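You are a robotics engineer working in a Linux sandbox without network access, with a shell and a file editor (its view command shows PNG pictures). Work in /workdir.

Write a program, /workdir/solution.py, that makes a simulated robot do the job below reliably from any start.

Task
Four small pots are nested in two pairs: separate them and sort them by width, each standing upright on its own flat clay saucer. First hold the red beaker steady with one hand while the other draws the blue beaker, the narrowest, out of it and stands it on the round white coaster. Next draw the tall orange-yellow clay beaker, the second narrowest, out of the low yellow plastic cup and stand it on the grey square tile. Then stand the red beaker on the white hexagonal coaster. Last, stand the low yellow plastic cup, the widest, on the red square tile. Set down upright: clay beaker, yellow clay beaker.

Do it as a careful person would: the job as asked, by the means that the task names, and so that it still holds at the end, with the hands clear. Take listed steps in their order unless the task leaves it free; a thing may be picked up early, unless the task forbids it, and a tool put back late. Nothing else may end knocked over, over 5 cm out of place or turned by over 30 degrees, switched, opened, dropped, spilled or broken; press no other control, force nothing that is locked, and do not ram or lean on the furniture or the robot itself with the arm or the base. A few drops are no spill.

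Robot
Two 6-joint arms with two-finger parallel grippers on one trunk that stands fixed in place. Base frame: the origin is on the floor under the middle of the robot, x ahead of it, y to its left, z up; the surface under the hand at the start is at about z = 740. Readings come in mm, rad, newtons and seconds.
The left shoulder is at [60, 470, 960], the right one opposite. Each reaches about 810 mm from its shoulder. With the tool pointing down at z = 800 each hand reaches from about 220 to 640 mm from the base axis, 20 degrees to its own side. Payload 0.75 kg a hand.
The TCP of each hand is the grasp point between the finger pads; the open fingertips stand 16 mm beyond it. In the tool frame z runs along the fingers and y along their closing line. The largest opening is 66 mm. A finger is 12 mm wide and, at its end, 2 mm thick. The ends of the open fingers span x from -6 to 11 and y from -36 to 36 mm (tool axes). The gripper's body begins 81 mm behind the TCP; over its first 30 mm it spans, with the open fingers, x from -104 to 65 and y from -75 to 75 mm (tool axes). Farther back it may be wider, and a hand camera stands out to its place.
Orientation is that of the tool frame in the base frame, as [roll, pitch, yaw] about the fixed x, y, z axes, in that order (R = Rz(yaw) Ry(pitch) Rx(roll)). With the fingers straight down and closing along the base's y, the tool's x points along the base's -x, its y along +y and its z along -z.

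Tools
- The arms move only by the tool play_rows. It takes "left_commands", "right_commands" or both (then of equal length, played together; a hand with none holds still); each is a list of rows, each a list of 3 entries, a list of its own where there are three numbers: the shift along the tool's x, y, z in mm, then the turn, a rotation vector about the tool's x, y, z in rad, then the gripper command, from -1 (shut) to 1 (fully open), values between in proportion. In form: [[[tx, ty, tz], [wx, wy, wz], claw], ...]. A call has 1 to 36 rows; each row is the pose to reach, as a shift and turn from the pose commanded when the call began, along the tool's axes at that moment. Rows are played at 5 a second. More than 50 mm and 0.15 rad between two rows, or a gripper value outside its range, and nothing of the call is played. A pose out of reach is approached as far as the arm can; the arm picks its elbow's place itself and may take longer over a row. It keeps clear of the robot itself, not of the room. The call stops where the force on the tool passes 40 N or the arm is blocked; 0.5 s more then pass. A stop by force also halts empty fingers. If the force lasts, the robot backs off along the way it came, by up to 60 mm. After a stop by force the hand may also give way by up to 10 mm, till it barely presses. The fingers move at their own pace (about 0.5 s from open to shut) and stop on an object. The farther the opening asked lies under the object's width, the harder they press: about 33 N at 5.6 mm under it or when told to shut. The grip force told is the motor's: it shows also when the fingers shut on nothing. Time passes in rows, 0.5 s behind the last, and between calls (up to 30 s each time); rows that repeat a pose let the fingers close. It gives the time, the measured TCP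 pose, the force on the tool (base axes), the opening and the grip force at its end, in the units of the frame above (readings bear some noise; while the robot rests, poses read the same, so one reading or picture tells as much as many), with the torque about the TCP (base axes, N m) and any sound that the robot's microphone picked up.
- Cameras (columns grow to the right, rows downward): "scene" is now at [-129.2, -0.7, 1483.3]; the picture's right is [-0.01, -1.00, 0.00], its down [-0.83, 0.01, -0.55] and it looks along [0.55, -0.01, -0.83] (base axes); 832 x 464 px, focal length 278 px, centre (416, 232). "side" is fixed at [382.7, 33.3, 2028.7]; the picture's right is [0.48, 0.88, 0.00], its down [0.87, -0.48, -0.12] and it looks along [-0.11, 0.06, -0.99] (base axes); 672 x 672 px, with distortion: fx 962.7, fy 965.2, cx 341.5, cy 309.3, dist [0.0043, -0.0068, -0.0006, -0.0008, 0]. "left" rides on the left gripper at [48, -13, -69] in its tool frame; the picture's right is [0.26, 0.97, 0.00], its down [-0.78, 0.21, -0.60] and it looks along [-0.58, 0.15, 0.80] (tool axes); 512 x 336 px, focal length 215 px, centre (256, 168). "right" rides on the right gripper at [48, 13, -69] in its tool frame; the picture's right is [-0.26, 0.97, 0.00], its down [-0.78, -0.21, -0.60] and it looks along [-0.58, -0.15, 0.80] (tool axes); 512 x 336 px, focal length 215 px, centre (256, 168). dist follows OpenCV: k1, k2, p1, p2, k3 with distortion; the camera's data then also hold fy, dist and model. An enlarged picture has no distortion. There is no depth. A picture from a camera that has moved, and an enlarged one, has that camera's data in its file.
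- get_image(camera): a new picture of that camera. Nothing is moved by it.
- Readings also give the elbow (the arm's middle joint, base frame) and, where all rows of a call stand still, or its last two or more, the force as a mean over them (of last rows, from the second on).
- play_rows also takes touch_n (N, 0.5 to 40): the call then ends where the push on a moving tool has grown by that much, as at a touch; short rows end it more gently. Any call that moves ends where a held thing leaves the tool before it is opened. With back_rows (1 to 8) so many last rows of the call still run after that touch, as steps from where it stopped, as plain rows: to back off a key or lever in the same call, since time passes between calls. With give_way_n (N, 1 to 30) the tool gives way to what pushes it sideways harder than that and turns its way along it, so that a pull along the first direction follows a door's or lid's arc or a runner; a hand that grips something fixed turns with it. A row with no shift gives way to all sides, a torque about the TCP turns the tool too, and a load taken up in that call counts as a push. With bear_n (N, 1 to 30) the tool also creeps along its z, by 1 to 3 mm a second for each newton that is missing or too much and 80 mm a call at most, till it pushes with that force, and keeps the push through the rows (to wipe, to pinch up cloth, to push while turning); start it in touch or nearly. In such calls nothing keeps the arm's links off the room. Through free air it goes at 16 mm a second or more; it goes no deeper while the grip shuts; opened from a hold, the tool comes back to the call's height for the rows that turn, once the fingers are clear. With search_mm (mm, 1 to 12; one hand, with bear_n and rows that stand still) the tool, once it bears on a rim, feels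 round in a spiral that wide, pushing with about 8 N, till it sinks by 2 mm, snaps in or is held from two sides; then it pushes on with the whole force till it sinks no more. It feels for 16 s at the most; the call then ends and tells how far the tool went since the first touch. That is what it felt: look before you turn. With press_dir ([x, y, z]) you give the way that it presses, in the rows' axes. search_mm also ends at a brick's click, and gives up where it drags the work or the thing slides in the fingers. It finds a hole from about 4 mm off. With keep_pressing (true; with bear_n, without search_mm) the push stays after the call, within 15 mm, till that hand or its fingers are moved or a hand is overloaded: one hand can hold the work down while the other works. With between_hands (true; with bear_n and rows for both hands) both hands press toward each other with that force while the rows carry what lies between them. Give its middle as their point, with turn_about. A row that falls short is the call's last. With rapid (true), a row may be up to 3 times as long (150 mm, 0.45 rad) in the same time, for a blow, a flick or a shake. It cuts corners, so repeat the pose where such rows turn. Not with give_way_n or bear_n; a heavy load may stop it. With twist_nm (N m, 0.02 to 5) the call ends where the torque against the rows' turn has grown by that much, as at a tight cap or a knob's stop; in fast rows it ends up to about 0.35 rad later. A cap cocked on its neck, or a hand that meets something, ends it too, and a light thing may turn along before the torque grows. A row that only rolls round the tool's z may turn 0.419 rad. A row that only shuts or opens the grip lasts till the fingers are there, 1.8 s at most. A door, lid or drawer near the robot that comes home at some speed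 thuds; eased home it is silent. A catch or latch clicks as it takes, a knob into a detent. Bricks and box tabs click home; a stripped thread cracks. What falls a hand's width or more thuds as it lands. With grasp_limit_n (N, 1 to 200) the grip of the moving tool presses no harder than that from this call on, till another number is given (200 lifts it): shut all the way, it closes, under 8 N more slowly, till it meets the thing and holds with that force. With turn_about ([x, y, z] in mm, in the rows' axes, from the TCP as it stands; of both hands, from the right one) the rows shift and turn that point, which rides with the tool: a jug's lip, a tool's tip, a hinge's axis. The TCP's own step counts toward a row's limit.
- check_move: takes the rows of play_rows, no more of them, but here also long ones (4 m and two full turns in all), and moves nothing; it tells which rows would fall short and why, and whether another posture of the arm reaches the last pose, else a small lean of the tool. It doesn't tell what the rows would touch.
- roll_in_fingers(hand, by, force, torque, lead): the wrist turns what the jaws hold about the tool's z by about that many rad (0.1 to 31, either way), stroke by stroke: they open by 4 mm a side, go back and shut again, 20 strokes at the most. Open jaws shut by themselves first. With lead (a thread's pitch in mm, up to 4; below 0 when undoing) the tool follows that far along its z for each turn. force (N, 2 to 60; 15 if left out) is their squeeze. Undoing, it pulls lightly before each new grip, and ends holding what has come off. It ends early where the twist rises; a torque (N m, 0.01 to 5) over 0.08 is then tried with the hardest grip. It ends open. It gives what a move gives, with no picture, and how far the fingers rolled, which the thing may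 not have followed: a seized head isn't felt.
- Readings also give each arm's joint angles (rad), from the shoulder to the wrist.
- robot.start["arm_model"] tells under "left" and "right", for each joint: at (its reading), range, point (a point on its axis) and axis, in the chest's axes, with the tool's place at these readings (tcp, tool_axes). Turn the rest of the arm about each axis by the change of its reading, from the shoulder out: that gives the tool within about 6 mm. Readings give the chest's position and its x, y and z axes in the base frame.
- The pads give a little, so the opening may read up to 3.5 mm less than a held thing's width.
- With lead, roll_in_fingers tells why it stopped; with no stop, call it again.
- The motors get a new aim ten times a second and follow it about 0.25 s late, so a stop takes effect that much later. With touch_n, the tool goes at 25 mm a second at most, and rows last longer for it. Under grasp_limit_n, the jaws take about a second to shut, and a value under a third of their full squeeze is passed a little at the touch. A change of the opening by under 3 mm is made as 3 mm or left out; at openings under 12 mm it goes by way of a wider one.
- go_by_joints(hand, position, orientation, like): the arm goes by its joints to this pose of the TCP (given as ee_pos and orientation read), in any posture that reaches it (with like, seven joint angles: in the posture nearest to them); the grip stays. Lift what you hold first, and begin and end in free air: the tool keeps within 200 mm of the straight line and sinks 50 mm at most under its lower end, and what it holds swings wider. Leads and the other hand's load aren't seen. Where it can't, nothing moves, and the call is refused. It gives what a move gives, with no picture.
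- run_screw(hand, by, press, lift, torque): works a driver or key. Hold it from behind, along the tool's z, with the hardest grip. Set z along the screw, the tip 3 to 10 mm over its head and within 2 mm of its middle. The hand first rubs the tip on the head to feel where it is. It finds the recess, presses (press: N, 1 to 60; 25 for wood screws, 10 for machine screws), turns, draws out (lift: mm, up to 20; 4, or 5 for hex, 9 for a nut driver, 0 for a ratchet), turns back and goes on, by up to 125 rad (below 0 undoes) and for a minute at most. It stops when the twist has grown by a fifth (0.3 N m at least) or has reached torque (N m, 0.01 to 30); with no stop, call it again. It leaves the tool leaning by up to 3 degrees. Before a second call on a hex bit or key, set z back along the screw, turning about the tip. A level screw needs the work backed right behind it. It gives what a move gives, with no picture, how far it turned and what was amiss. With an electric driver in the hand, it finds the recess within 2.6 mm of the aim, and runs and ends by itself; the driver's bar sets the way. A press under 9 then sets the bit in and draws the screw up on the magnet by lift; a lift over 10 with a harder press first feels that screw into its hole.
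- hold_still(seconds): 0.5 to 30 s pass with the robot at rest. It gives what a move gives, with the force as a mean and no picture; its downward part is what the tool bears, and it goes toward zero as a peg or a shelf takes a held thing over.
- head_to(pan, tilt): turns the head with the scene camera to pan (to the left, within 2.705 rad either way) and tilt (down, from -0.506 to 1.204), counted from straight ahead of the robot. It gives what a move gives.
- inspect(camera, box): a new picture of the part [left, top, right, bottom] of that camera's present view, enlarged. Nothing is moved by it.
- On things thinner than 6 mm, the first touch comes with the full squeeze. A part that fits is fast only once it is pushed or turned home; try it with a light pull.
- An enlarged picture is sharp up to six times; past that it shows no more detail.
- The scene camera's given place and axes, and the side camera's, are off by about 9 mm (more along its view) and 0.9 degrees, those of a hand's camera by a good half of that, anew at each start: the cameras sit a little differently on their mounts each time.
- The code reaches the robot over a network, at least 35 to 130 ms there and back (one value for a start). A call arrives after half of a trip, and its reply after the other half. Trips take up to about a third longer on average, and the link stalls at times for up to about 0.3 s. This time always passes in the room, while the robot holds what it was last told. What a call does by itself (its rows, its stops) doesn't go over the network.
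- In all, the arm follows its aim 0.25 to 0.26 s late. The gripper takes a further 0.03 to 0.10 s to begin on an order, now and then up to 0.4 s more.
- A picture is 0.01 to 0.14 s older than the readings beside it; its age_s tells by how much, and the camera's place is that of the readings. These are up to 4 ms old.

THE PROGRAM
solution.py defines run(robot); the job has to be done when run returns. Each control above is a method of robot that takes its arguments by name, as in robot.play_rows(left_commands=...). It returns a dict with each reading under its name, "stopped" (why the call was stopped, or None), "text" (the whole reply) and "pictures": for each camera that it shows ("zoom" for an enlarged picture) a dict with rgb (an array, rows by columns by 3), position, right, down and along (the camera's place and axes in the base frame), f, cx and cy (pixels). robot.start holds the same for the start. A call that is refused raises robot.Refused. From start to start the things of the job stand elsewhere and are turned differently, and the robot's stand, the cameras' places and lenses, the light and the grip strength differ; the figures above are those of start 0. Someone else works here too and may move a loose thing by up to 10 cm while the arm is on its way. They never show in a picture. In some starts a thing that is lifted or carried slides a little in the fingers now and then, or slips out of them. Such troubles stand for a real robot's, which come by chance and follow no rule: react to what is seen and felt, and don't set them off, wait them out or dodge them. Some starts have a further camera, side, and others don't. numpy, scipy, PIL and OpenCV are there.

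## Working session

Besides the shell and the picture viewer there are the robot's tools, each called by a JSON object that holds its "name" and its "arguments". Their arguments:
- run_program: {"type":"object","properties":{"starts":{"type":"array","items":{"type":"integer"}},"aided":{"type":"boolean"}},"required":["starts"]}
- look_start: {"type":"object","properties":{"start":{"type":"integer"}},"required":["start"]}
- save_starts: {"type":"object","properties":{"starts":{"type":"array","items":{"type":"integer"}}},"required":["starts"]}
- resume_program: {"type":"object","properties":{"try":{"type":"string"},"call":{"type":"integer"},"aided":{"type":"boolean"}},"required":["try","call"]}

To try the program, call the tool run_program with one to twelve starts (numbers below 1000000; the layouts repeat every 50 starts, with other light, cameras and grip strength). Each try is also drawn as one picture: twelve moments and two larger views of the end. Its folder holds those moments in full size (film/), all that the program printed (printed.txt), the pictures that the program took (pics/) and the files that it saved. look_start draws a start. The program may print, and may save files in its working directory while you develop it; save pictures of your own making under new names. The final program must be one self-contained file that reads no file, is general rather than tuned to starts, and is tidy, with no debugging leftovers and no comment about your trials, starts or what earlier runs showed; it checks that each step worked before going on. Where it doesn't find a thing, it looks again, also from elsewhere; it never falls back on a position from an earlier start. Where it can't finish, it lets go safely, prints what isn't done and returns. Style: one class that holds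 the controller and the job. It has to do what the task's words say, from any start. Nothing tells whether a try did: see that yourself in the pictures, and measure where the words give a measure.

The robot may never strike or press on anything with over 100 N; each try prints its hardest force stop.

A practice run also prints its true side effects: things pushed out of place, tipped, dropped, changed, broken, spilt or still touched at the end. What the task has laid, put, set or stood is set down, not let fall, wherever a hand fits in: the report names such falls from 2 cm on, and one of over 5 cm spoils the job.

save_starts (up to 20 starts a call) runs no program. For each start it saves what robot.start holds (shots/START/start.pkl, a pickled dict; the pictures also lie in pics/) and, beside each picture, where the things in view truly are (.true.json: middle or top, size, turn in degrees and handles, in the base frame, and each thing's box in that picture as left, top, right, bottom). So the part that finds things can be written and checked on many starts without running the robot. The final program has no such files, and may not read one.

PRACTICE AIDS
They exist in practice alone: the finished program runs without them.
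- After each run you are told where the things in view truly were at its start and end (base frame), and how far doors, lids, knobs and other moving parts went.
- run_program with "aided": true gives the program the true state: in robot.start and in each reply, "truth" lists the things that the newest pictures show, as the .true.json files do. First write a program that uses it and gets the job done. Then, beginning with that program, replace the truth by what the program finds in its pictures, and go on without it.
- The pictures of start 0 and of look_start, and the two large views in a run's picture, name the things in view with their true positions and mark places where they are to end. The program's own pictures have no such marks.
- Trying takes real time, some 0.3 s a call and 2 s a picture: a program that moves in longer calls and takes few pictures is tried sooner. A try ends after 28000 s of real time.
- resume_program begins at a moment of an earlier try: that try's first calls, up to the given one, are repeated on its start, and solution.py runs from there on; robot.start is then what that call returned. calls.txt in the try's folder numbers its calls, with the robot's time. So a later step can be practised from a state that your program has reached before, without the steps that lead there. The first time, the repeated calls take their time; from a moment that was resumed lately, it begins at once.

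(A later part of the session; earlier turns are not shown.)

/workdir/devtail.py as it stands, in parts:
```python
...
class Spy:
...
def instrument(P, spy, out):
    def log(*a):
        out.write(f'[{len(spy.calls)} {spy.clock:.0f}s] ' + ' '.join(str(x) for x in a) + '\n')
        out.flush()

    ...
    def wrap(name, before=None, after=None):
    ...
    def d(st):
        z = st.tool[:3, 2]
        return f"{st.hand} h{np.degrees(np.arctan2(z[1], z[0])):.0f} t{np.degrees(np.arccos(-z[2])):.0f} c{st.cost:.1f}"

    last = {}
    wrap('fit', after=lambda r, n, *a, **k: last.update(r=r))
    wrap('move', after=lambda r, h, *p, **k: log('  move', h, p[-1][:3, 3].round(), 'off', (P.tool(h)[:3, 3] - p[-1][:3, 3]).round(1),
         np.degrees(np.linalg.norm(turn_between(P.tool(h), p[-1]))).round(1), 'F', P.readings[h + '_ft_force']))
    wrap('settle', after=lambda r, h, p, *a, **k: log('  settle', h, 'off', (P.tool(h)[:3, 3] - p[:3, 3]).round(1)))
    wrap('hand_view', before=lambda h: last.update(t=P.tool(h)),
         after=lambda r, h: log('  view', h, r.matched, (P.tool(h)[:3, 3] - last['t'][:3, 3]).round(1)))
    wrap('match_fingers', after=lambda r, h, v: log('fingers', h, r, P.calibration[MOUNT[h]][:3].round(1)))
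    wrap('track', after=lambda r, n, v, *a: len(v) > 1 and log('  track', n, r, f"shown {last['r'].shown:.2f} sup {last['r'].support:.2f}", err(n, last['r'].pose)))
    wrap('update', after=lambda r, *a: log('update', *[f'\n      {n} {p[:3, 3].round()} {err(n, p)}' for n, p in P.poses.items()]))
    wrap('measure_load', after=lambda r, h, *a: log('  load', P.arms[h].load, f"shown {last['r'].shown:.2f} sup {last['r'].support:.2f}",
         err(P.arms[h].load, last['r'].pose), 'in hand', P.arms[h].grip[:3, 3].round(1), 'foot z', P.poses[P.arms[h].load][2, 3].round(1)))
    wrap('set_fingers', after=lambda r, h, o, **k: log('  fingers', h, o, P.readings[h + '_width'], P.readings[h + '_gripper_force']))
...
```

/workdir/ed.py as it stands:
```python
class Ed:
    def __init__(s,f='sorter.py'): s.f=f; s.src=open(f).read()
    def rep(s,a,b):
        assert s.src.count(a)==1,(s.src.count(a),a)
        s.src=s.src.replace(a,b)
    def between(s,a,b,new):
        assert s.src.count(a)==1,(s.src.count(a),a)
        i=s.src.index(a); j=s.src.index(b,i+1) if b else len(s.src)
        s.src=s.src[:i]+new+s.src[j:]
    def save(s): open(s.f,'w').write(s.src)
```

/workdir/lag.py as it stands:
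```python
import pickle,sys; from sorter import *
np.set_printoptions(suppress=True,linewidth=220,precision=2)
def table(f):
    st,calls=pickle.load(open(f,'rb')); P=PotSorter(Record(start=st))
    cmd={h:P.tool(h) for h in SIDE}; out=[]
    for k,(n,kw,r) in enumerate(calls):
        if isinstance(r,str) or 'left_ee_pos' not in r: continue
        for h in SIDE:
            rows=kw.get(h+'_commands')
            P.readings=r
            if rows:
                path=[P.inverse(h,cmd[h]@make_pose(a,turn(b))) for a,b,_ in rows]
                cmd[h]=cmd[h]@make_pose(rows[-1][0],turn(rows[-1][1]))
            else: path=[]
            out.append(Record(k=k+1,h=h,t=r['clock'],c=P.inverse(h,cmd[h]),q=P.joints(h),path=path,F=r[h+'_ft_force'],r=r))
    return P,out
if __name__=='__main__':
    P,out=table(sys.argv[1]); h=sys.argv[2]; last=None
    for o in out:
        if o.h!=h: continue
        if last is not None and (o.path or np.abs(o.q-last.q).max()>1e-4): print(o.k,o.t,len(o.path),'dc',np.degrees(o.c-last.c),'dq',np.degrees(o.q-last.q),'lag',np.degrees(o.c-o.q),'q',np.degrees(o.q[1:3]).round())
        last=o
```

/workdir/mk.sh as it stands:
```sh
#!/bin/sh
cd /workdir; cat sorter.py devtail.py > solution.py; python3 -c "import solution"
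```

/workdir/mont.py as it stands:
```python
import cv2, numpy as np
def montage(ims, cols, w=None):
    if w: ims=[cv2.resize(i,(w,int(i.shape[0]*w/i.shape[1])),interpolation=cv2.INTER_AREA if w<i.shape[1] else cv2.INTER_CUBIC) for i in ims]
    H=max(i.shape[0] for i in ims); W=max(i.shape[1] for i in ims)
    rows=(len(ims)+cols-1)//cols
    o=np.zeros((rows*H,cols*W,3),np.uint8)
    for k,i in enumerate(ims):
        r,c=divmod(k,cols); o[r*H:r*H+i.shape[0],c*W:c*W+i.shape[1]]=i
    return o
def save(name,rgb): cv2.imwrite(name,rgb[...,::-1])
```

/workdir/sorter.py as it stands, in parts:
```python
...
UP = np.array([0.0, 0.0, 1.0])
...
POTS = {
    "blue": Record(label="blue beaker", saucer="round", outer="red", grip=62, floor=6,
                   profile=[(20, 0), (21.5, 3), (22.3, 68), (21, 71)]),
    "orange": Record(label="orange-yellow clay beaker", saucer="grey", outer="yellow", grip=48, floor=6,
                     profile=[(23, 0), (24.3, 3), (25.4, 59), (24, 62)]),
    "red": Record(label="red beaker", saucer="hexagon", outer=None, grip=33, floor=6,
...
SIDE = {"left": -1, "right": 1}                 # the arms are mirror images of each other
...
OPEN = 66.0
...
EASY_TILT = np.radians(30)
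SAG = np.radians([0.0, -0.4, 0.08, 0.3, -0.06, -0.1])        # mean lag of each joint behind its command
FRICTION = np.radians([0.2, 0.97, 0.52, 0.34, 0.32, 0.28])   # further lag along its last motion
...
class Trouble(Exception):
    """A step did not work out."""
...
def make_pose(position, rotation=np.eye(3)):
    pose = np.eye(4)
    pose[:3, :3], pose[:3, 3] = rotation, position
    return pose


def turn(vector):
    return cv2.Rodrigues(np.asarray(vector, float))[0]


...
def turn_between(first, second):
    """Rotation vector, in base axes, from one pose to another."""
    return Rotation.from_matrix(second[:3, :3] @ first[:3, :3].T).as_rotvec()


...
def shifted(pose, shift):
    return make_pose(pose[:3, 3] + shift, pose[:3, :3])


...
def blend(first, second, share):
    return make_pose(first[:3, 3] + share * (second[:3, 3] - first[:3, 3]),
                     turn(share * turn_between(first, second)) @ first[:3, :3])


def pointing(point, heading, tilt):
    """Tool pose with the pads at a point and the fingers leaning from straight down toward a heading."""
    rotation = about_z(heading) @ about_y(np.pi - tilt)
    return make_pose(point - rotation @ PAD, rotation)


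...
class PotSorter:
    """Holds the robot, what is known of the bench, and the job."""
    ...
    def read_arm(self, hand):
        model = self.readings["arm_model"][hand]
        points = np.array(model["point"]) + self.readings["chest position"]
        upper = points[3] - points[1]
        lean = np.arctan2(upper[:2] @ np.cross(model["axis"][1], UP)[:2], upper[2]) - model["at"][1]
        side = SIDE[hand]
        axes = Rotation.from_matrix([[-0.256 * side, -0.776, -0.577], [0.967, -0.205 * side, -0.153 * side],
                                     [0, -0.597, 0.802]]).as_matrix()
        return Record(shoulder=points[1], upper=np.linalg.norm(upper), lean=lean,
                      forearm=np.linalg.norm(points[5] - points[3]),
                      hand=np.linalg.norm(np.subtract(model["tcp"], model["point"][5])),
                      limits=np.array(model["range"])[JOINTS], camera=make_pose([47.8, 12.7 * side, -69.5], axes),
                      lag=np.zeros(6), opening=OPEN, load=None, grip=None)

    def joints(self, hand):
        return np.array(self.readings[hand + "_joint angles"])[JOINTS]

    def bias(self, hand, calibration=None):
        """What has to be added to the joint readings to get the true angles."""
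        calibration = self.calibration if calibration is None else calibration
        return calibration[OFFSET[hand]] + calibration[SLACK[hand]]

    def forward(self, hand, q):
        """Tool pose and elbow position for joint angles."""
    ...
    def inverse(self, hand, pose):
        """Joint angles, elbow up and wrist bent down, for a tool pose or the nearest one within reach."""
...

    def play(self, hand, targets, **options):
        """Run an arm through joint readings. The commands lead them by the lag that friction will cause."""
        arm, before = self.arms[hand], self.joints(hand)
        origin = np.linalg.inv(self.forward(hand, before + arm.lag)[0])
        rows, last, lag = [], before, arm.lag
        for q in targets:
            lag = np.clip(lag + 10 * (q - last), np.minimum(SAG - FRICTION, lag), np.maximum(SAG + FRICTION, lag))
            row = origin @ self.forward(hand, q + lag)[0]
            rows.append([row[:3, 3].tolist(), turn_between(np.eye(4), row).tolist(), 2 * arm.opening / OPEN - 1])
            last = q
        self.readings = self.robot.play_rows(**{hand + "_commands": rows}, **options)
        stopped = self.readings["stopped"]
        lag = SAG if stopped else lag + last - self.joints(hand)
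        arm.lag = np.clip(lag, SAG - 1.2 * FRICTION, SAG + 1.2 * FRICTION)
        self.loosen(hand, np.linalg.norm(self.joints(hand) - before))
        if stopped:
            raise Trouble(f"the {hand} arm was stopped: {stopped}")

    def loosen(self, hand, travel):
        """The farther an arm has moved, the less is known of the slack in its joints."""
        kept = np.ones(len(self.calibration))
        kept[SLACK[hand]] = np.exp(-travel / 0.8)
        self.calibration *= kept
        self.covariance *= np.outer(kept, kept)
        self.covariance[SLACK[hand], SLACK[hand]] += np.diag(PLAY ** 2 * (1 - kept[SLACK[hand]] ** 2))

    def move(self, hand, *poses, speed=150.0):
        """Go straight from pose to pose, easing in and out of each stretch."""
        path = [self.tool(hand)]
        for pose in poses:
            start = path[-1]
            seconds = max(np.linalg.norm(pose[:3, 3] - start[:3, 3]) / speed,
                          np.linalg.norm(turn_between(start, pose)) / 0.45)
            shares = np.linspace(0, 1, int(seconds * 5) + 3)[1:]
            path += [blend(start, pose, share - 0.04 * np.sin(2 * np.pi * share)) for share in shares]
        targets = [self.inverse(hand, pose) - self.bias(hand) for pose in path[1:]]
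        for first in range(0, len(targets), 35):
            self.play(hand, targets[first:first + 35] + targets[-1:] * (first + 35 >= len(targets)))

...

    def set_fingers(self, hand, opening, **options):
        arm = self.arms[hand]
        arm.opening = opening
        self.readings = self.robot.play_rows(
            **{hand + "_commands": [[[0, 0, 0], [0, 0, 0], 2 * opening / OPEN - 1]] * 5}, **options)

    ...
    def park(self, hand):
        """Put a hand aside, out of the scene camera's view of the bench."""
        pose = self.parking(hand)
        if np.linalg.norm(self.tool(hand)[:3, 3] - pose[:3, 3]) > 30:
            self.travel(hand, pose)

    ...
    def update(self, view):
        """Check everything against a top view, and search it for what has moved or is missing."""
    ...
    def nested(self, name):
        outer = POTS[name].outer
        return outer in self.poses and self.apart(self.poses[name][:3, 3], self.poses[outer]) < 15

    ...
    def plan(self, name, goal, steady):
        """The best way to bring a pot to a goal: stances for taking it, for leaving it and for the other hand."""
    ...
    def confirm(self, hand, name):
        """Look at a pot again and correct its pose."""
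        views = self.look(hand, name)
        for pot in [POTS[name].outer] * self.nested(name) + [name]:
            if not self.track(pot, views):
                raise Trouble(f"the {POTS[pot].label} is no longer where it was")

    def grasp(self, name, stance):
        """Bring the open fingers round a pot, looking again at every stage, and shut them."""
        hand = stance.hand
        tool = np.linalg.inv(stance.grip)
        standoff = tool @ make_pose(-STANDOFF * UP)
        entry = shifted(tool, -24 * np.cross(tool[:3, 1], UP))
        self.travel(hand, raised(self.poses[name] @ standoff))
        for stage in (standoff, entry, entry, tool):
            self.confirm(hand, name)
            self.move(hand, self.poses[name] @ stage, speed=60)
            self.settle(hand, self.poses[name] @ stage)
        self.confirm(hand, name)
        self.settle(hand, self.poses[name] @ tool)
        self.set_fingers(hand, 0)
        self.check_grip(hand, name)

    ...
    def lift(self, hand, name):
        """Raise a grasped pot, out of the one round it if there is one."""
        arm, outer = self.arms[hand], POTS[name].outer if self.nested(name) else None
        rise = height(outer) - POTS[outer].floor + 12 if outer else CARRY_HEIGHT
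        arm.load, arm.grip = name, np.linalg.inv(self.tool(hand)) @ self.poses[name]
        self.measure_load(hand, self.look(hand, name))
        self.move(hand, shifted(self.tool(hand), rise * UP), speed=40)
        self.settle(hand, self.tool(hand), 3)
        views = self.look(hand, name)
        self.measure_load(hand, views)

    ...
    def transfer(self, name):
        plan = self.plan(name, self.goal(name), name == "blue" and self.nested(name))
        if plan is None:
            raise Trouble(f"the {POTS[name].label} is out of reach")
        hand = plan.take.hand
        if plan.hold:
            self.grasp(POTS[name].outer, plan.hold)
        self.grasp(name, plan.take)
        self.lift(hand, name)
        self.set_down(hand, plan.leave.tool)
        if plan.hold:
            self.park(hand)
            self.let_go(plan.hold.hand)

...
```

```bash
cd /workdir && cat > exp1.py <<'E'


def run(robot):
    spy = Spy(robot)
    P = PotSorter(spy)
    h = 'right'
    P.park('left')
    for pose in (pointing(np.array([320, 150, 880.]), np.radians(90), np.radians(52)), pointing(np.array([330, -50, 880.]), np.radians(100), np.radians(20))):
        P.move(h, pose)
        for _ in range(2): P.readings = spy.hold_still(seconds=0.5)
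        c = P.joints(h) + P.arms[h].lag
        def step(j, d):
            nonlocal c
            n = c.copy(); n[j] += np.radians(d)
            row = np.linalg.inv(P.forward(h, c)[0]) @ P.forward(h, n)[0]; c = n
            P.readings = spy.play_rows(right_commands=[[row[:3, 3].tolist(), turn_between(np.eye(4), row).tolist(), 1]] * 2)
        for j, d in ((1, 1.0), (2, 0.6), (3, 0.6), (4, 0.5), (0, 0.4)):
            for s in (-1, -1, -1, -1, 0, 1, 1, 1, 1, 0): step(j, s * d)
        for _ in range(2): P.readings = spy.hold_still(seconds=10)
    pickle.dump((robot.start, spy.calls), open('log.pkl', 'wb'))
E
cat sorter.py devtail.py exp1.py > solution.py
```

```text
(no output)
```

{"name": "run_program", "arguments": {"starts": [0], "aided": true}}

```text
start 0: the program ran to its end; ended at 158 s after 111 calls; force stops 0; side effects: none; picture: runs/006_start0/film.png
truly, at the start (base frame, mm): red clay beaker middle [319.0, 190.0, 767.0], turned -90.0 degrees; blue clay beaker middle [320.0, 189.0, 781.0], turned -90.0 degrees; round clay coaster middle [378.0, 378.0, 743.0], turned -129.0 degrees; yellow clay beaker middle [320.0, -10.0, 775.0], turned -90.0 degrees; damp clay tile middle [343.0, -140.0, 743.0], turned 91.0 degrees; hexagonal clay coaster middle [446.0, 125.0, 743.0], turned 87.0 degrees; yellow slip cup middle [320.0, -10.0, 756.0], turned -90.0 degrees; red clay ornament middle [331.0, 92.0, 743.0], turned 123.0 degrees; wheel speed dial middle [595.0, 330.0, 794.0], turned to 0.0 degrees (shut 0.0, open 120.0); kitchen scale tare button middle [534.0, 485.0, 759.0], slid to -0.0 (shut 0.0, open 2.0); wheel head middle [700.0, 330.0, 838.0], turned to 0.0 degrees (shut 0.0, open 180.0); mini pottery wheel middle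 [670.0, 330.0, 787.0], turned -90.0 degrees; damp clay cup middle [640.0, 185.0, 774.0], turned -90.0 degrees; kitchen scale middle [620.0, 540.0, 749.0], turned -90.0 degrees; dry clay vase middle [555.0, 30.0, 780.0], turned -90.0 degrees; ware board middle [595.0, 105.0, 744.0], turned -90.0 degrees
truly, at the end (base frame, mm): red clay beaker middle [319.0, 190.0, 767.0], turned -90.0 degrees; blue clay beaker middle [320.0, 189.0, 781.0], turned -90.0 degrees; round clay coaster middle [378.0, 378.0, 743.0], turned -129.0 degrees; yellow clay beaker middle [320.0, -10.0, 775.0], turned -90.0 degrees; damp clay tile middle [343.0, -140.0, 743.0], turned 91.0 degrees; hexagonal clay coaster middle [446.0, 125.0, 743.0], turned 87.0 degrees; yellow slip cup middle [320.0, -10.0, 756.0], turned -90.0 degrees; red clay ornament middle [331.0, 92.0, 743.0], turned 123.0 degrees; dry clay vase middle [555.0, 30.0, 780.0], turned -90.0 degrees; lump of soft clay middle [570.0, -216.0, 766.0]; kitchen scale tare button middle [534.0, 485.0, 759.0], slid to -0.0 (shut 0.0, open 2.0); ware board middle [595.0, 105.0, 744.0], turned -90.0 degrees; wheel speed dial middle [595.0, 330.0, 794.0], turned to 0.0 degrees (shut 0.0, open 120.0); canvas board middle [595.0, -220.0, 746.0], turned -90.0 degrees; unpainted clay star middle [648.0, 24.0, 752.0], turned -90.0 degrees; damp clay bowl middle [642.0, 100.0, 762.0], turned -90.0 degrees
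truly, parts that move: wheel speed dial turns from 0 (shut) to 120 (open) degrees: 0 at the start, 0 to 0 on the way, 0 at the end; kitchen scale tare button slides from 0 (shut) to 2 (open) mm: -0 at the start, -0 to -0 on the way, -0 at the end; wheel head turns from 0 (shut) to 180 (open) degrees: 0 at the start, 0 to 0 on the way, 0 at the end
```

```bash
cd /workdir && cat > t12.py <<'E'
from lag import *
P,out=table('runs/006_start0/log.pkl'); last=None
for o in out:
    if o.h!='right': continue
    T=P.forward('right',o.q)[0]; C=P.forward('right',o.c)[0]
    if last is not None:
        dc=np.degrees(o.c-last.c); j=np.abs(dc).argmax()
        print(o.k,f'j{j}{dc[j]:+.1f}','dq',np.degrees(o.q-last.q),'lag',np.degrees(o.c-o.q),'e',(C[:3,3]-T[:3,3]).round(0),np.degrees(turn_between(T,C)).round(1), *( [np.degrees(o.q).round()] if abs(dc[j])>5 else []))
    last=o
E
python3 t12.py | cut -c1-170 | sed -n 1,56p
```

```text
2 j5-131.6 dq [  -1.55   19.08   14.38   54.2   -71.05 -131.49] lag [-0.02  0.77 -0.9   0.3   0.14 -0.15] e [ 1.  3. -2.] [0.2 0.1 0.1] [ 60.  45.  70.  54.  29. -70.]
3 j0+0.0 dq [ 0.    0.   -0.06  0.11  0.    0.  ] lag [-0.02  0.77 -0.84  0.19  0.14 -0.15] e [ 1.  2. -3.] [0.1 0.1 0.1]
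4 j0+0.0 dq [-0.06  0.   -0.11  0.    0.    0.  ] lag [ 0.04  0.77 -0.72  0.19  0.14 -0.15] e [ 0.  2. -4.] [-0.   0.1  0.2]
5 j1-1.0 dq [ 0.    0.   -0.11  0.    0.11 -0.11] lag [ 0.04 -0.23 -0.6   0.2   0.02 -0.05] e [1. 3. 7.] [ 0.8 -0.3  0. ]
6 j1-1.0 dq [ 0.    0.   -0.17  0.29  0.11 -0.4 ] lag [ 0.05 -1.23 -0.42 -0.08 -0.1   0.34] e [ 1.  3. 17.] [ 1.4 -0.7 -0.2]
7 j1-1.0 dq [ 0.   -0.4   0.   -0.23 -0.11  0.17] lag [ 0.05 -1.84 -0.41  0.16  0.01  0.16] e [ 1.  3. 25.] [ 2.  -0.8 -0.1]
8 j1-1.0 dq [ 0.   -0.46 -0.4  -0.57  0.23  0.69] lag [ 0.05 -2.38  0.    0.74 -0.22 -0.54] e [ 1.  3. 29.] [ 2.5 -1.1 -0.1]
9 j4-0.0 dq [ 0.   -0.11  0.    0.    0.    0.  ] lag [ 0.05 -2.27  0.    0.74 -0.22 -0.54] e [ 1.  3. 28.] [ 2.4 -1.1 -0.1]
10 j1+1.0 dq [ 0.    0.   -0.11  0.17  0.   -0.29] lag [ 0.05 -1.26  0.11  0.56 -0.22 -0.24] e [ 0.  1. 15.] [ 1.3 -0.4 -0.2]
11 j1+1.0 dq [ 0.    0.    0.   -0.06  0.17  0.11] lag [ 0.05 -0.26  0.1   0.61 -0.38 -0.34] e [0. 1. 3.] [ 0.6 -0.1 -0.3]
12 j1+1.0 dq [ 0.    0.17  0.   -0.11 -0.29  0.11] lag [ 0.04  0.57  0.09  0.71 -0.09 -0.45] e [-1.  0. -6.] [-0.2  0.5 -0. ]
13 j1+1.0 dq [ 0.    0.92 -0.11 -0.11  0.17  0.  ] lag [ 0.04  0.66  0.19  0.82 -0.26 -0.44] e [-1. -0. -8.] [-0.3  0.6 -0.2]
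14 j2+0.0 dq [0. 0. 0. 0. 0. 0.] lag [ 0.04  0.66  0.19  0.82 -0.26 -0.44] e [-1. -0. -8.] [-0.3  0.6 -0.2]
15 j2-0.6 dq [ 0.    0.29 -0.57  0.11  0.11 -0.11] lag [ 0.04  0.37  0.17  0.71 -0.38 -0.33] e [-0.  0. -4.] [-0.   0.4 -0.3]
16 j2-0.6 dq [ 0.    0.   -0.52 -0.4   0.11  0.8 ] lag [ 0.04  0.37  0.08  1.11 -0.49 -1.13] e [ 0.  1. -3.] [ 0.3 -0.1 -0.1]
17 j2-0.6 dq [ 0.    0.   -0.57  0.29  0.   -0.52] lag [ 0.04  0.37  0.06  0.82 -0.49 -0.62] e [ 0.  1. -3.] [ 0.2  0.1 -0.3]
18 j2-0.6 dq [ 0.    0.   -0.52  0.    0.   -0.11] lag [ 0.04  0.37 -0.03  0.82 -0.49 -0.5 ] e [ 0.  1. -3.] [ 0.3  0.2 -0.3]
19 j5-0.0 dq [ 0.    0.   -0.11  0.11  0.    0.  ] lag [ 0.04  0.37  0.09  0.71 -0.49 -0.5 ] e [ 0.  1. -4.] [ 0.1  0.1 -0.3]
20 j2+0.6 dq [ 0.    0.11  0.   -0.57 -0.23  0.8 ] lag [ 0.04  0.25  0.69  1.28 -0.26 -1.3 ] e [-2. -1. -6.] [-0.1  0.3  0.1]
21 j2+0.6 dq [ 0.    0.    0.63  0.86  0.   -1.15] lag [ 0.04  0.26  0.66  0.42 -0.26 -0.16] e [-1. -2. -7.] [-0.5  0.5 -0.2]
22 j2+0.6 dq [ 0.    0.    0.4  -0.17 -0.06  0.17] lag [ 0.04  0.26  0.85  0.59 -0.21 -0.33] e [-2. -2. -8.] [-0.6  0.6 -0.1]
23 j2+0.6 dq [ 0.    0.    0.97  0.06  0.   -0.29] lag [ 0.04  0.26  0.48  0.53 -0.21 -0.04] e [-1. -1. -6.] [-0.3  0.6 -0.3]
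24 j5-0.0 dq [0.   0.11 0.11 0.11 0.   0.  ] lag [ 0.04  0.14  0.36  0.42 -0.21 -0.04] e [-1. -1. -4.] [-0.2  0.4 -0.3]
25 j3-0.6 dq [ 0.    0.    0.   -0.8   0.06  0.46] lag [ 0.04  0.14  0.36  0.62 -0.26 -0.5 ] e [-1. -1. -3.] [-0.1  0.2 -0.1]
26 j3-0.6 dq [ 0.    0.    0.   -0.57  0.   -0.06] lag [ 0.04  0.14  0.36  0.59 -0.26 -0.44] e [-1. -1. -3.] [-0.1  0.2 -0.1]
27 j3-0.6 dq [ 0.    0.    0.11  0.11 -0.17 -0.69] lag [ 0.04  0.14  0.25 -0.12 -0.09  0.25] e [-1. -1. -4.] [-0.4  0.2 -0.1]
28 j3-0.6 dq [ 0.    0.    0.06 -0.74  0.    0.29] lag [ 0.04  0.14  0.19  0.02 -0.09 -0.04] e [-1. -1. -3.] [-0.2  0.1 -0. ]
29 j2+0.0 dq [0. 0. 0. 0. 0. 0.] lag [ 0.04  0.14  0.19  0.02 -0.09 -0.04] e [-1. -1. -3.] [-0.2  0.1 -0. ]
30 j3+0.6 dq [0.   0.   0.   0.34 0.11 0.  ] lag [ 0.04  0.14  0.19  0.28 -0.21 -0.04] e [-0. -0. -2.] [-0.1  0.2 -0.2]
31 j3+0.6 dq [ 0.    0.    0.11  0.4   0.   -0.11] lag [ 0.04  0.14  0.08  0.48 -0.21  0.08] e [-0.  0. -1.] [ 0.1  0.4 -0.4]
32 j3+0.6 dq [0.   0.   0.   0.46 0.   0.  ] lag [ 0.04  0.14  0.08  0.62 -0.21  0.08] e [-0.  1. -1.] [ 0.2  0.5 -0.4]
33 j3+0.6 dq [0.   0.   0.   0.63 0.   0.  ] lag [ 0.04  0.14  0.08  0.59 -0.21  0.08] e [-0.  0. -1.] [ 0.1  0.5 -0.4]
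34 j4-0.0 dq [0. 0. 0. 0. 0. 0.] lag [ 0.04  0.14  0.08  0.59 -0.21  0.08] e [-0.  0. -1.] [ 0.1  0.5 -0.4]
35 j4-0.5 dq [ 0.    0.11  0.    0.29 -0.11 -0.11] lag [ 0.04  0.03  0.08  0.31 -0.59  0.19] e [1. 1. 0.] [ 0.2  0.1 -0.6]
36 j4-0.5 dq [-0.11  0.    0.    0.11 -0.4   0.23] lag [ 0.16  0.03  0.08  0.19 -0.69 -0.04] e [0. 1. 0.] [ 0.2 -0.2 -0.4]
37 j4-0.5 dq [ 0.    0.   -0.11  0.06 -0.69 -0.11] lag [ 0.16  0.03  0.19  0.14 -0.5   0.07] e [-1.  0. -1.] [ 0.  -0.  -0.3]
38 j4-0.5 dq [ 0.    0.    0.   -1.09 -0.34  0.69] lag [ 0.16  0.03  0.19  1.23 -0.66 -0.62] e [-1.  2.  0.] [ 0.6  0.2 -0.5]
39 j0+0.0 dq [ 0.    0.    0.    0.   -0.06  0.23] lag [ 0.16  0.03  0.19  1.23 -0.6  -0.85] e [-1.  2.  0.] [ 0.6  0.1 -0.3]
40 j4+0.5 dq [ 0.    0.    0.    0.63 -0.11 -0.52] lag [ 0.16  0.03  0.19  0.6   0.01 -0.33] e [-2.  1. -1.] [0.1 0.3 0.1]
41 j4+0.5 dq [0.   0.   0.   0.   0.8  0.17] lag [ 0.16  0.03  0.19  0.59 -0.29 -0.5 ] e [-2.  1. -1.] [0.2 0.  0. ]
42 j4+0.5 dq [ 0.    0.    0.    0.17  0.4  -0.29] lag [ 0.16  0.03  0.19  0.42 -0.19 -0.21] e [-2.  1. -1.] [ 0.1  0.2 -0. ]
43 j4+0.5 dq [ 0.    0.    0.    0.    0.4  -0.06] lag [ 0.16  0.03  0.19  0.42 -0.09 -0.15] e [-2.  0. -1.] [0.  0.3 0. ]
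44 j3+0.0 dq [0.   0.   0.   0.   0.   0.06] lag [ 0.16  0.03  0.19  0.42 -0.09 -0.21] e [-2.  0. -1.] [0.  0.2 0. ]
45 j0-0.4 dq [-0.23  0.06  0.   -0.17  0.11  0.23] lag [-0.01 -0.03  0.19  0.59 -0.21 -0.44] e [ 0. -0. -0.] [ 0.2  0.1 -0.1]
46 j0-0.4 dq [-0.4   0.    0.34  0.86  0.   -1.09] lag [-0.01 -0.03 -0.15 -0.27 -0.21  0.65] e [1. 0. 1.] [ 0.1  0.1 -0.5]
47 j0-0.4 dq [-0.46  0.    0.    0.    0.06  0.  ] lag [ 0.05 -0.03 -0.16 -0.27 -0.26  0.65] e [1. 1. 1.] [ 0.1  0.1 -0.4]
48 j0-0.4 dq [-0.4   0.    0.   -0.29  0.    0.17] lag [ 0.05 -0.03 -0.16  0.02 -0.26  0.48] e [1. 1. 2.] [ 0.3  0.1 -0.5]
49 j1+0.0 dq [0. 0. 0. 0. 0. 0.] lag [ 0.05 -0.03 -0.16  0.02 -0.26  0.48] e [1. 1. 2.] [ 0.3  0.1 -0.5]
50 j0+0.4 dq [ 0.11  0.    0.    0.11 -0.17  0.11] lag [ 0.33 -0.03 -0.16 -0.1  -0.09  0.37] e [-3.  2.  1.] [0.1 0.1 0.1]
51 j0+0.4 dq [ 0.29  0.   -0.11 -1.38  0.52  1.38] lag [ 0.45 -0.03 -0.04  1.28 -0.61 -1.01] e [-3.  4.  3.] [ 0.9 -0.2  0.1]
52 j0+0.4 dq [ 0.46  0.    0.    0.86 -0.23 -0.97] lag [ 0.39 -0.03 -0.04  0.42 -0.38 -0.04] e [-3.  3.  1.] [ 0.4  0.  -0. ]
53 j0+0.4 dq [0.34 0.   0.   0.11 0.11 0.  ] lag [ 0.44 -0.03 -0.04  0.3  -0.49 -0.04] e [-3.  3.  1.] [ 0.4 -0.1 -0. ]
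54 j4-0.0 dq [ 0.    0.   -0.11  0.    0.    0.  ] lag [ 0.44 -0.03  0.08  0.3  -0.49 -0.04] e [-3.  2.  1.] [ 0.3 -0.1 -0. ]
55 j0+0.0 dq [ 0.    0.   -0.11  0.    0.11  0.  ] lag [ 0.44 -0.03  0.19  0.3  -0.61 -0.04] e [-3.  2. -0.] [ 0.2 -0.1 -0.1]
56 j0+0.0 dq [0.   0.11 0.   0.11 0.   0.  ] lag [ 0.44 -0.14  0.19  0.19 -0.61 -0.04] e [-3.  2.  1.] [ 0.2 -0.2 -0.1]
57 j3-35.9 dq [ -8.14 -20.68  22.4  -35.41  22.17  11.46] lag [ 0.08 -1.88  0.96 -0.3   0.06  0.47] e [-2. -3. 11.] [ 0.5 -0.6 -0.2] [ 52.  25.  91.  19.  52. -58.]
```

```bash
cd /workdir && python3 t12.py | cut -c1-170 | sed -n 57,80p;  python3 t12.py | cut -c1-170 | tail -4; cat > t13.py <<'E'
from lag import *
from mont import *
# lag after long moves, several runs; command tracking restarts where a call says it fell short
import glob
rows=[]
def feats(P,h,q):
    T,el=P.forward(h,q); a=P.arms[h]; w=T[:3,3]-T[:3,2]*a.hand; u=(w-a.shoulder)[:2]; u/=np.linalg.norm(u)
    g=T[:3,3]-T[:3,2]*110
    return [(p-a.shoulder)[:2]@u for p in (el,w,g)]
for f in ['runs/005_start0/log.pkl','runs/006_start0/log.pkl']:
    P,out=table(f)
    for h in SIDE:
        last=None
        for o in out:
            if o.h!=h: continue
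            if last is not None and len(o.path)>2:
                d=np.degrees(o.q-last.q)
                print(h,np.round(feats(P,h,o.q)),'sh',d[1].round(),np.degrees(o.c-o.q)[1].round(2),'el',d[2].round(),np.degrees(o.c-o.q)[2].round(2))
            last=o
E
python3 t13.py
```

```text
58 j0+0.0 dq [0. 0. 0. 0. 0. 0.] lag [ 0.08 -1.88  0.96 -0.3   0.06  0.47] e [-2. -3. 11.] [ 0.5 -0.6 -0.2]
59 j0+0.0 dq [ 0.   -0.11  0.11  0.    0.11  0.  ] lag [ 0.08 -1.77  0.84 -0.3  -0.05  0.47] e [-2. -2. 10.] [ 0.6 -0.7 -0.2]
60 j1-1.0 dq [ 0.   -0.97  0.   -0.11  0.29  0.11] lag [ 0.08 -1.8   0.84 -0.2  -0.33  0.37] e [-1. -1. 11.] [ 0.8 -0.8 -0.3]
61 j1-1.0 dq [ 0.   -1.03  0.   -0.29  0.29  0.4 ] lag [ 0.09 -1.77  0.83  0.07 -0.62 -0.02] e [-1. -0. 11.] [ 1.2 -1.  -0.1]
62 j1-1.0 dq [-0.06 -0.92  0.    0.    0.23 -0.11] lag [ 0.15 -1.85  0.82  0.05 -0.84  0.1 ] e [-1.  0. 12.] [ 1.4 -1.1 -0.2]
63 j1-1.0 dq [ 0.   -1.26  0.   -0.11  0.   -0.17] lag [ 0.16 -1.59  0.81  0.15 -0.83  0.29] e [-1.  0. 10.] [ 1.3 -0.8 -0.4]
64 j1-0.0 dq [ 0.   -0.11  0.    0.    0.    0.  ] lag [ 0.16 -1.48  0.81  0.15 -0.83  0.29] e [-1.  0.  9.] [ 1.2 -0.8 -0.4]
65 j1+1.0 dq [ 0.    0.    0.29  0.   -0.52  0.17] lag [ 0.15 -0.48  0.54  0.17 -0.32  0.1 ] e [-2. -0.  1.] [ 0.3 -0.  -0.1]
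66 j1+1.0 dq [ 0.    0.    0.    0.11  0.23 -0.17] lag [ 0.15  0.53  0.54  0.07 -0.56  0.26] e [-2. -0. -7.] [-0.4  0.4 -0.3]
67 j1+1.0 dq [ 0.    0.8   0.23  0.   -0.4   0.17] lag [ 0.14  0.73  0.32  0.09 -0.16  0.08] e [-2. -1. -8.] [-0.7  0.6 -0. ]
68 j1+1.0 dq [-0.11  0.92  0.    0.4   0.   -0.46] lag [ 0.25  0.81  0.33 -0.3  -0.17  0.53] e [-2. -1. -9.] [-1.   0.6 -0.2]
69 j2+0.0 dq [0.   0.   0.06 0.   0.   0.  ] lag [ 0.25  0.81  0.27 -0.3  -0.17  0.53] e [-2. -1. -9.] [-0.9  0.5 -0.2]
70 j2-0.6 dq [ 0.    0.4  -0.4   0.    0.46  0.06] lag [ 0.25  0.41  0.07 -0.31 -0.63  0.47] e [-0.  1. -4.] [-0.2 -0.2 -0.2]
71 j2-0.6 dq [ 0.    0.   -0.29 -0.23  0.    0.23] lag [ 0.25  0.41 -0.24 -0.08 -0.63  0.24] e [ 1.  3. -2.] [ 0.2 -0.3 -0.1]
72 j2-0.6 dq [ 0.    0.   -0.57  0.    0.    0.  ] lag [ 0.25  0.4  -0.26 -0.09 -0.63  0.24] e [ 1.  3. -2.] [ 0.2 -0.3 -0.1]
73 j2-0.6 dq [ 0.    0.   -0.52 -0.06  0.   -0.23] lag [ 0.25  0.4  -0.35 -0.04 -0.63  0.47] e [ 1.  4. -1.] [ 0.3 -0.2 -0.4]
74 j0+0.0 dq [ 0.    0.   -0.11  0.06  0.    0.  ] lag [ 0.25  0.4  -0.23 -0.1  -0.63  0.47] e [ 1.  3. -2.] [ 0.2 -0.2 -0.3]
75 j2+0.6 dq [ 0.    0.    0.    0.   -0.29  0.23] lag [ 0.25  0.4   0.37 -0.09 -0.34  0.24] e [-2. -0. -5.] [-0.4  0.3 -0. ]
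76 j2+0.6 dq [ 0.    0.    0.74  0.23 -0.11 -0.29] lag [ 0.25  0.41  0.22 -0.31 -0.23  0.53] e [-2. -0. -5.] [-0.5  0.2 -0.2]
77 j2+0.6 dq [ 0.    0.    0.29  0.    0.11 -0.11] lag [ 0.25  0.41  0.53 -0.31 -0.34  0.64] e [-2. -1. -7.] [-0.7  0.4 -0.3]
78 j2+0.6 dq [ 0.    0.    0.8  -0.23  0.    0.4 ] lag [ 0.25  0.41  0.33 -0.07 -0.34  0.24] e [-2.  0. -5.] [-0.4  0.3 -0. ]
79 j2+0.0 dq [0. 0. 0. 0. 0. 0.] lag [ 0.25  0.41  0.33 -0.07 -0.34  0.24] e [-2.  0. -5.] [-0.4  0.3 -0. ]
80 j3-0.6 dq [ 0.    0.    0.06 -0.46  0.    0.  ] lag [ 0.25  0.41  0.27 -0.21 -0.33  0.25] e [-2.  0. -5.] [-0.4  0.1  0. ]
81 j3-0.6 dq [ 0.    0.    0.   -0.34 -0.11 -0.23] lag [ 0.25  0.41  0.27 -0.47 -0.21  0.48] e [-2. -1. -5.] [-0.7  0.1 -0.1]
108 j0+0.4 dq [ 0.57  0.    0.   -0.23 -0.11  0.06] lag [ 0.37  0.24  0.04  0.22 -0.34  0.07] e [-2.  3. -2.] [0.1 0.1 0.1]
109 j2+0.0 dq [0. 0. 0. 0. 0. 0.] lag [ 0.37  0.24  0.04  0.22 -0.34  0.07] e [-2.  3. -2.] [0.1 0.1 0.1]
110 j0+0.0 dq [ 0.    0.11 -0.29  0.    0.23  0.  ] lag [ 0.37  0.12  0.33  0.22 -0.57  0.07] e [-3.  2. -2.] [0.1 0.1 0. ]
111 j0+0.0 dq [ 0.11  0.11 -0.11  0.11  0.    0.  ] lag [ 0.25  0.01  0.44  0.1  -0.57  0.07] e [-2.  1. -2.] [ 0.1 -0.  -0. ]
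left [100. 366. 366.] sh 23.0 0.6 el -8.0 0.04
left [118. 382. 401.] sh 4.0 0.58 el -3.0 -0.34
left [ 92. 333. 384.] sh -5.0 -1.25 el 13.0 0.47
left [182. 465. 460.] sh 19.0 0.49 el -36.0 -0.61
left [-22. 270. 270.] sh -41.0 -0.5 el 34.0 -0.18
left [121. 307. 309.] sh 28.0 0.6 el 10.0 -0.09
right [-18. 274. 275.] sh -40.0 -0.95 el 62.0 0.46
right [147. 421. 420.] sh 33.0 0.93 el -21.0 -0.69
right [163. 435. 457.] sh 3.0 0.95 el -3.0 -0.63
right [147. 402. 452.] sh -3.0 -0.32 el 11.0 0.75
right [224. 518. 515.] sh 18.0 0.55 el -39.0 -0.31
right [-22. 270. 270.] sh -51.0 -0.45 el 53.0 0.31
right [248. 524. 583.] sh 58.0 0.45 el -48.0 -0.12
right [270. 522. 582.] sh 8.0 0.54 el 2.0 0.41
right [285. 541. 603.] sh 8.0 0.59 el -8.0 -0.5
right [287. 543. 605.] sh 0.0 0.49 el -0.0 -0.24
right [295. 567. 629.] sh 5.0 0.11 el -12.0 0.56
right [294. 564. 627.] sh 0.0 -0.66 el -0.0 0.26
right [253. 527. 588.] sh 19.0 0.77 el 14.0 -0.9
right [180. 450. 471.] sh -21.0 -1.88 el 22.0 0.96
```

```bash
cd /workdir && cat > edit3.py <<'E'
from ed import *
e=Ed()
e.between('SAG = np','PLAY = ','''FRICTION = np.radians([0.18, 0.2, 0.35, 0.25, 0.22, 0.22])   # lag behind its command at which a joint starts to move
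SHOULDER_LOAD = np.radians([0, 1.1, 0, 0, 0, 0])             # the shoulder's sag and further friction at full reach
''')
e.rep("lag=np.zeros(6), opening=OPEN","opening=OPEN")
e.between('    def play(self','    def loosen(','''    def play(self, hand, targets, **options):
        """Run an arm through joint readings.

        The commands lead each joint by what its friction takes, and end without that lead, so that it doesn't creep on.
        """
        def load(q):
            return SHOULDER_LOAD * (0.77 * np.sin(q[1] + arm.lean) + 0.38 * np.sin(q[1] + q[2]))

        arm, before = self.arms[hand], self.joints(hand)
        commands, last, lead = [], before, np.zeros(6)
        for q in targets + targets[-1:] * 2:
            friction = FRICTION + load(q)
            lead = np.clip(lead + np.clip(10 * (q - last), -0.025, 0.025), -friction, friction)
            commands.append(q - load(q) + lead)
            last = q
        origin = np.linalg.inv(self.forward(hand, before - load(before))[0])
        rows = [origin @ self.forward(hand, q)[0] for q in commands + [last - load(last)]]
        rows = [[row[:3, 3].tolist(), turn_between(np.eye(4), row).tolist(), 2 * arm.opening / OPEN - 1] for row in rows]
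        self.readings = self.robot.play_rows(**{hand + "_commands": rows}, **options)
        self.loosen(hand, np.linalg.norm(self.joints(hand) - before))
        if self.readings["stopped"]:
            raise Trouble(f"the {hand} arm was stopped: {self.readings['stopped']}")

''')
e.between('    def move(self','    def set_fingers(','''    def move(self, hand, *poses, speed=120.0):
        """Go straight from pose to pose, easing in and out of each stretch."""
        path = [self.tool(hand)]
        for pose in poses:
            start = path[-1]
            seconds = max(np.linalg.norm(pose[:3, 3] - start[:3, 3]) / speed,
                          np.linalg.norm(turn_between(start, pose)) / 0.4)
            shares = np.linspace(0, 1, int(seconds * 5) + 2)[1:]
            path += [blend(start, pose, share - 0.03 * np.sin(2 * np.pi * share)) for share in shares]
        targets = [self.inverse(hand, pose) - self.bias(hand) for pose in path[1:]]
        for part in np.array_split(targets, len(targets) // 33 + 1):
            self.play(hand, list(part))

    def settle(self, hand, pose):
        """Work off what friction has left of the way to a pose; the last bit with the wrist, which sticks least."""
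        wrist = make_pose(-self.arms[hand].hand * UP)
        for _ in range(6):
            tool = self.tool(hand)
            error = (pose[:3, 3] - tool[:3, 3]) @ tool[:3, :3]
            if (np.abs(error) < [1.2, 0.7, 3.0]).all():
                return
            target = pose
            if (np.abs(error) < [6.0, 5.0, 3.0]).all():
                target = tool @ wrist @ make_pose(0, turn(np.cross(UP, error) / -wrist[2, 3])) @ np.linalg.inv(wrist)
            self.play(hand, [self.inverse(hand, target) - self.bias(hand)])

''')
e.rep('''        for pot in [POTS[name].outer] * self.nested(name) + [name]:''','''        for pot in [POTS[name].outer, name] if self.nested(name) else [name]:''')
e.rep('''        self.settle(hand, self.tool(hand), 3)
''','')
e.rep('''        for stage in (standoff, entry, entry, tool):
            self.confirm(hand, name)
            self.move(hand, self.poses[name] @ stage, speed=60)
            self.settle(hand, self.poses[name] @ stage)
        self.confirm(hand, name)
        self.settle(hand, self.poses[name] @ tool)
''','''        self.confirm(hand, name)
        for stage in (standoff, entry, tool):
            self.move(hand, self.poses[name] @ stage, speed=60)
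            self.settle(hand, self.poses[name] @ stage)
            self.confirm(hand, name)
            self.settle(hand, self.poses[name] @ stage)
''')
e.rep('''            self.grasp(POTS[name].outer, plan.hold)
''','''            self.grasp(POTS[name].outer, plan.hold)
            self.move(plan.hold.hand, shifted(self.tool(plan.hold.hand), -4 * UP))
''')
e.save()
e=Ed('devtail.py')
e.rep('''wrap('settle', after=lambda r, h, p, *a, **k: log('  settle', h, 'off', (P.tool(h)[:3, 3] - p[:3, 3]).round(1)))''',
'''wrap('settle', before=lambda *a: last.update(n=len(spy.calls)), after=lambda r, h, p, *a, **k: len(spy.calls) > last['n'] and log('  settle', h, len(spy.calls) - last['n'], 'off(tool)', ((P.tool(h)[:3, 3] - p[:3, 3]) @ p[:3, :3]).round(1)))''')
e.save()
E
python3 edit3.py && ./mk.sh
```

```text
(no output)
```

{"name": "run_program", "arguments": {"starts": [0], "aided": true}}

```text
start 0: the program ran to its end; ended at 338 s after 244 calls; force stops 0; side effects: none; picture: runs/007_start0/film.png
truly, at the start (base frame, mm): red clay beaker middle [319.0, 190.0, 767.0], turned -90.0 degrees; blue clay beaker middle [320.0, 189.0, 781.0], turned -90.0 degrees; round clay coaster middle [378.0, 378.0, 743.0], turned -129.0 degrees; yellow clay beaker middle [320.0, -10.0, 775.0], turned -90.0 degrees; damp clay tile middle [343.0, -140.0, 743.0], turned 91.0 degrees; hexagonal clay coaster middle [446.0, 125.0, 743.0], turned 87.0 degrees; yellow slip cup middle [320.0, -10.0, 756.0], turned -90.0 degrees; red clay ornament middle [331.0, 92.0, 743.0], turned 123.0 degrees; wheel speed dial middle [595.0, 330.0, 794.0], turned to 0.0 degrees (shut 0.0, open 120.0); kitchen scale tare button middle [534.0, 485.0, 759.0], slid to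 -0.0 (shut 0.0, open 2.0); wheel head middle [700.0, 330.0, 838.0], turned to 0.0 degrees (shut 0.0, open 180.0); mini pottery wheel middle [670.0, 330.0, 787.0], turned -90.0 degrees; damp clay cup middle [640.0, 185.0, 774.0], turned -90.0 degrees; kitchen scale middle [620.0, 540.0, 749.0], turned -90.0 degrees; dry clay vase middle [555.0, 30.0, 780.0], turned -90.0 degrees; ware board middle [595.0, 105.0, 744.0], turned -90.0 degrees
truly, at the end (base frame, mm): red clay beaker middle [444.0, 126.0, 773.0], turned -99.0 degrees; blue clay beaker middle [381.0, 380.0, 782.0], turned -89.0 degrees; round clay coaster middle [378.0, 377.0, 743.0], turned -129.0 degrees; yellow clay beaker middle [343.0, -138.0, 778.0], turned -100.0 degrees; damp clay tile middle [343.0, -140.0, 743.0], turned 91.0 degrees; hexagonal clay coaster middle [446.0, 125.0, 743.0], turned 87.0 degrees; yellow slip cup middle [332.0, 91.0, 763.0], turned -79.0 degrees; red clay ornament middle [331.0, 92.0, 743.0], turned 123.0 degrees; kitchen scale tare button middle [534.0, 485.0, 759.0], slid to -0.0 (shut 0.0, open 2.0); wheel speed dial middle [595.0, 330.0, 794.0], turned to 0.0 degrees (shut 0.0, open 120.0); sanding sponge middle [592.0, -578.0, 753.0]; lump of soft clay middle [570.0, -216.0, 766.0]; kitchen scale middle [620.0, 540.0, 749.0], turned -90.0 degrees; wheel head middle [700.0, 330.0, 838.0], turned to 0.0 degrees (shut 0.0, open 180.0); canvas board middle [595.0, -220.0, 746.0], turned -90.0 degrees; mini pottery wheel middle [670.0, 330.0, 787.0], turned -90.0 degrees
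truly, parts that move: wheel speed dial turns from 0 (shut) to 120 (open) degrees: 0 at the start, 0 to 0 on the way, 0 at the end; kitchen scale tare button slides from 0 (shut) to 2 (open) mm: -0 at the start, -0 to -0 on the way, -0 at the end; wheel head turns from 0 (shut) to 180 (open) degrees: 0 at the start, 0 to 0 on the way, 0 at the end; top drawer slides from 0 (shut) to 304 (open) mm: 0 at the start, 0 to 0 on the way, 0 at the end
```

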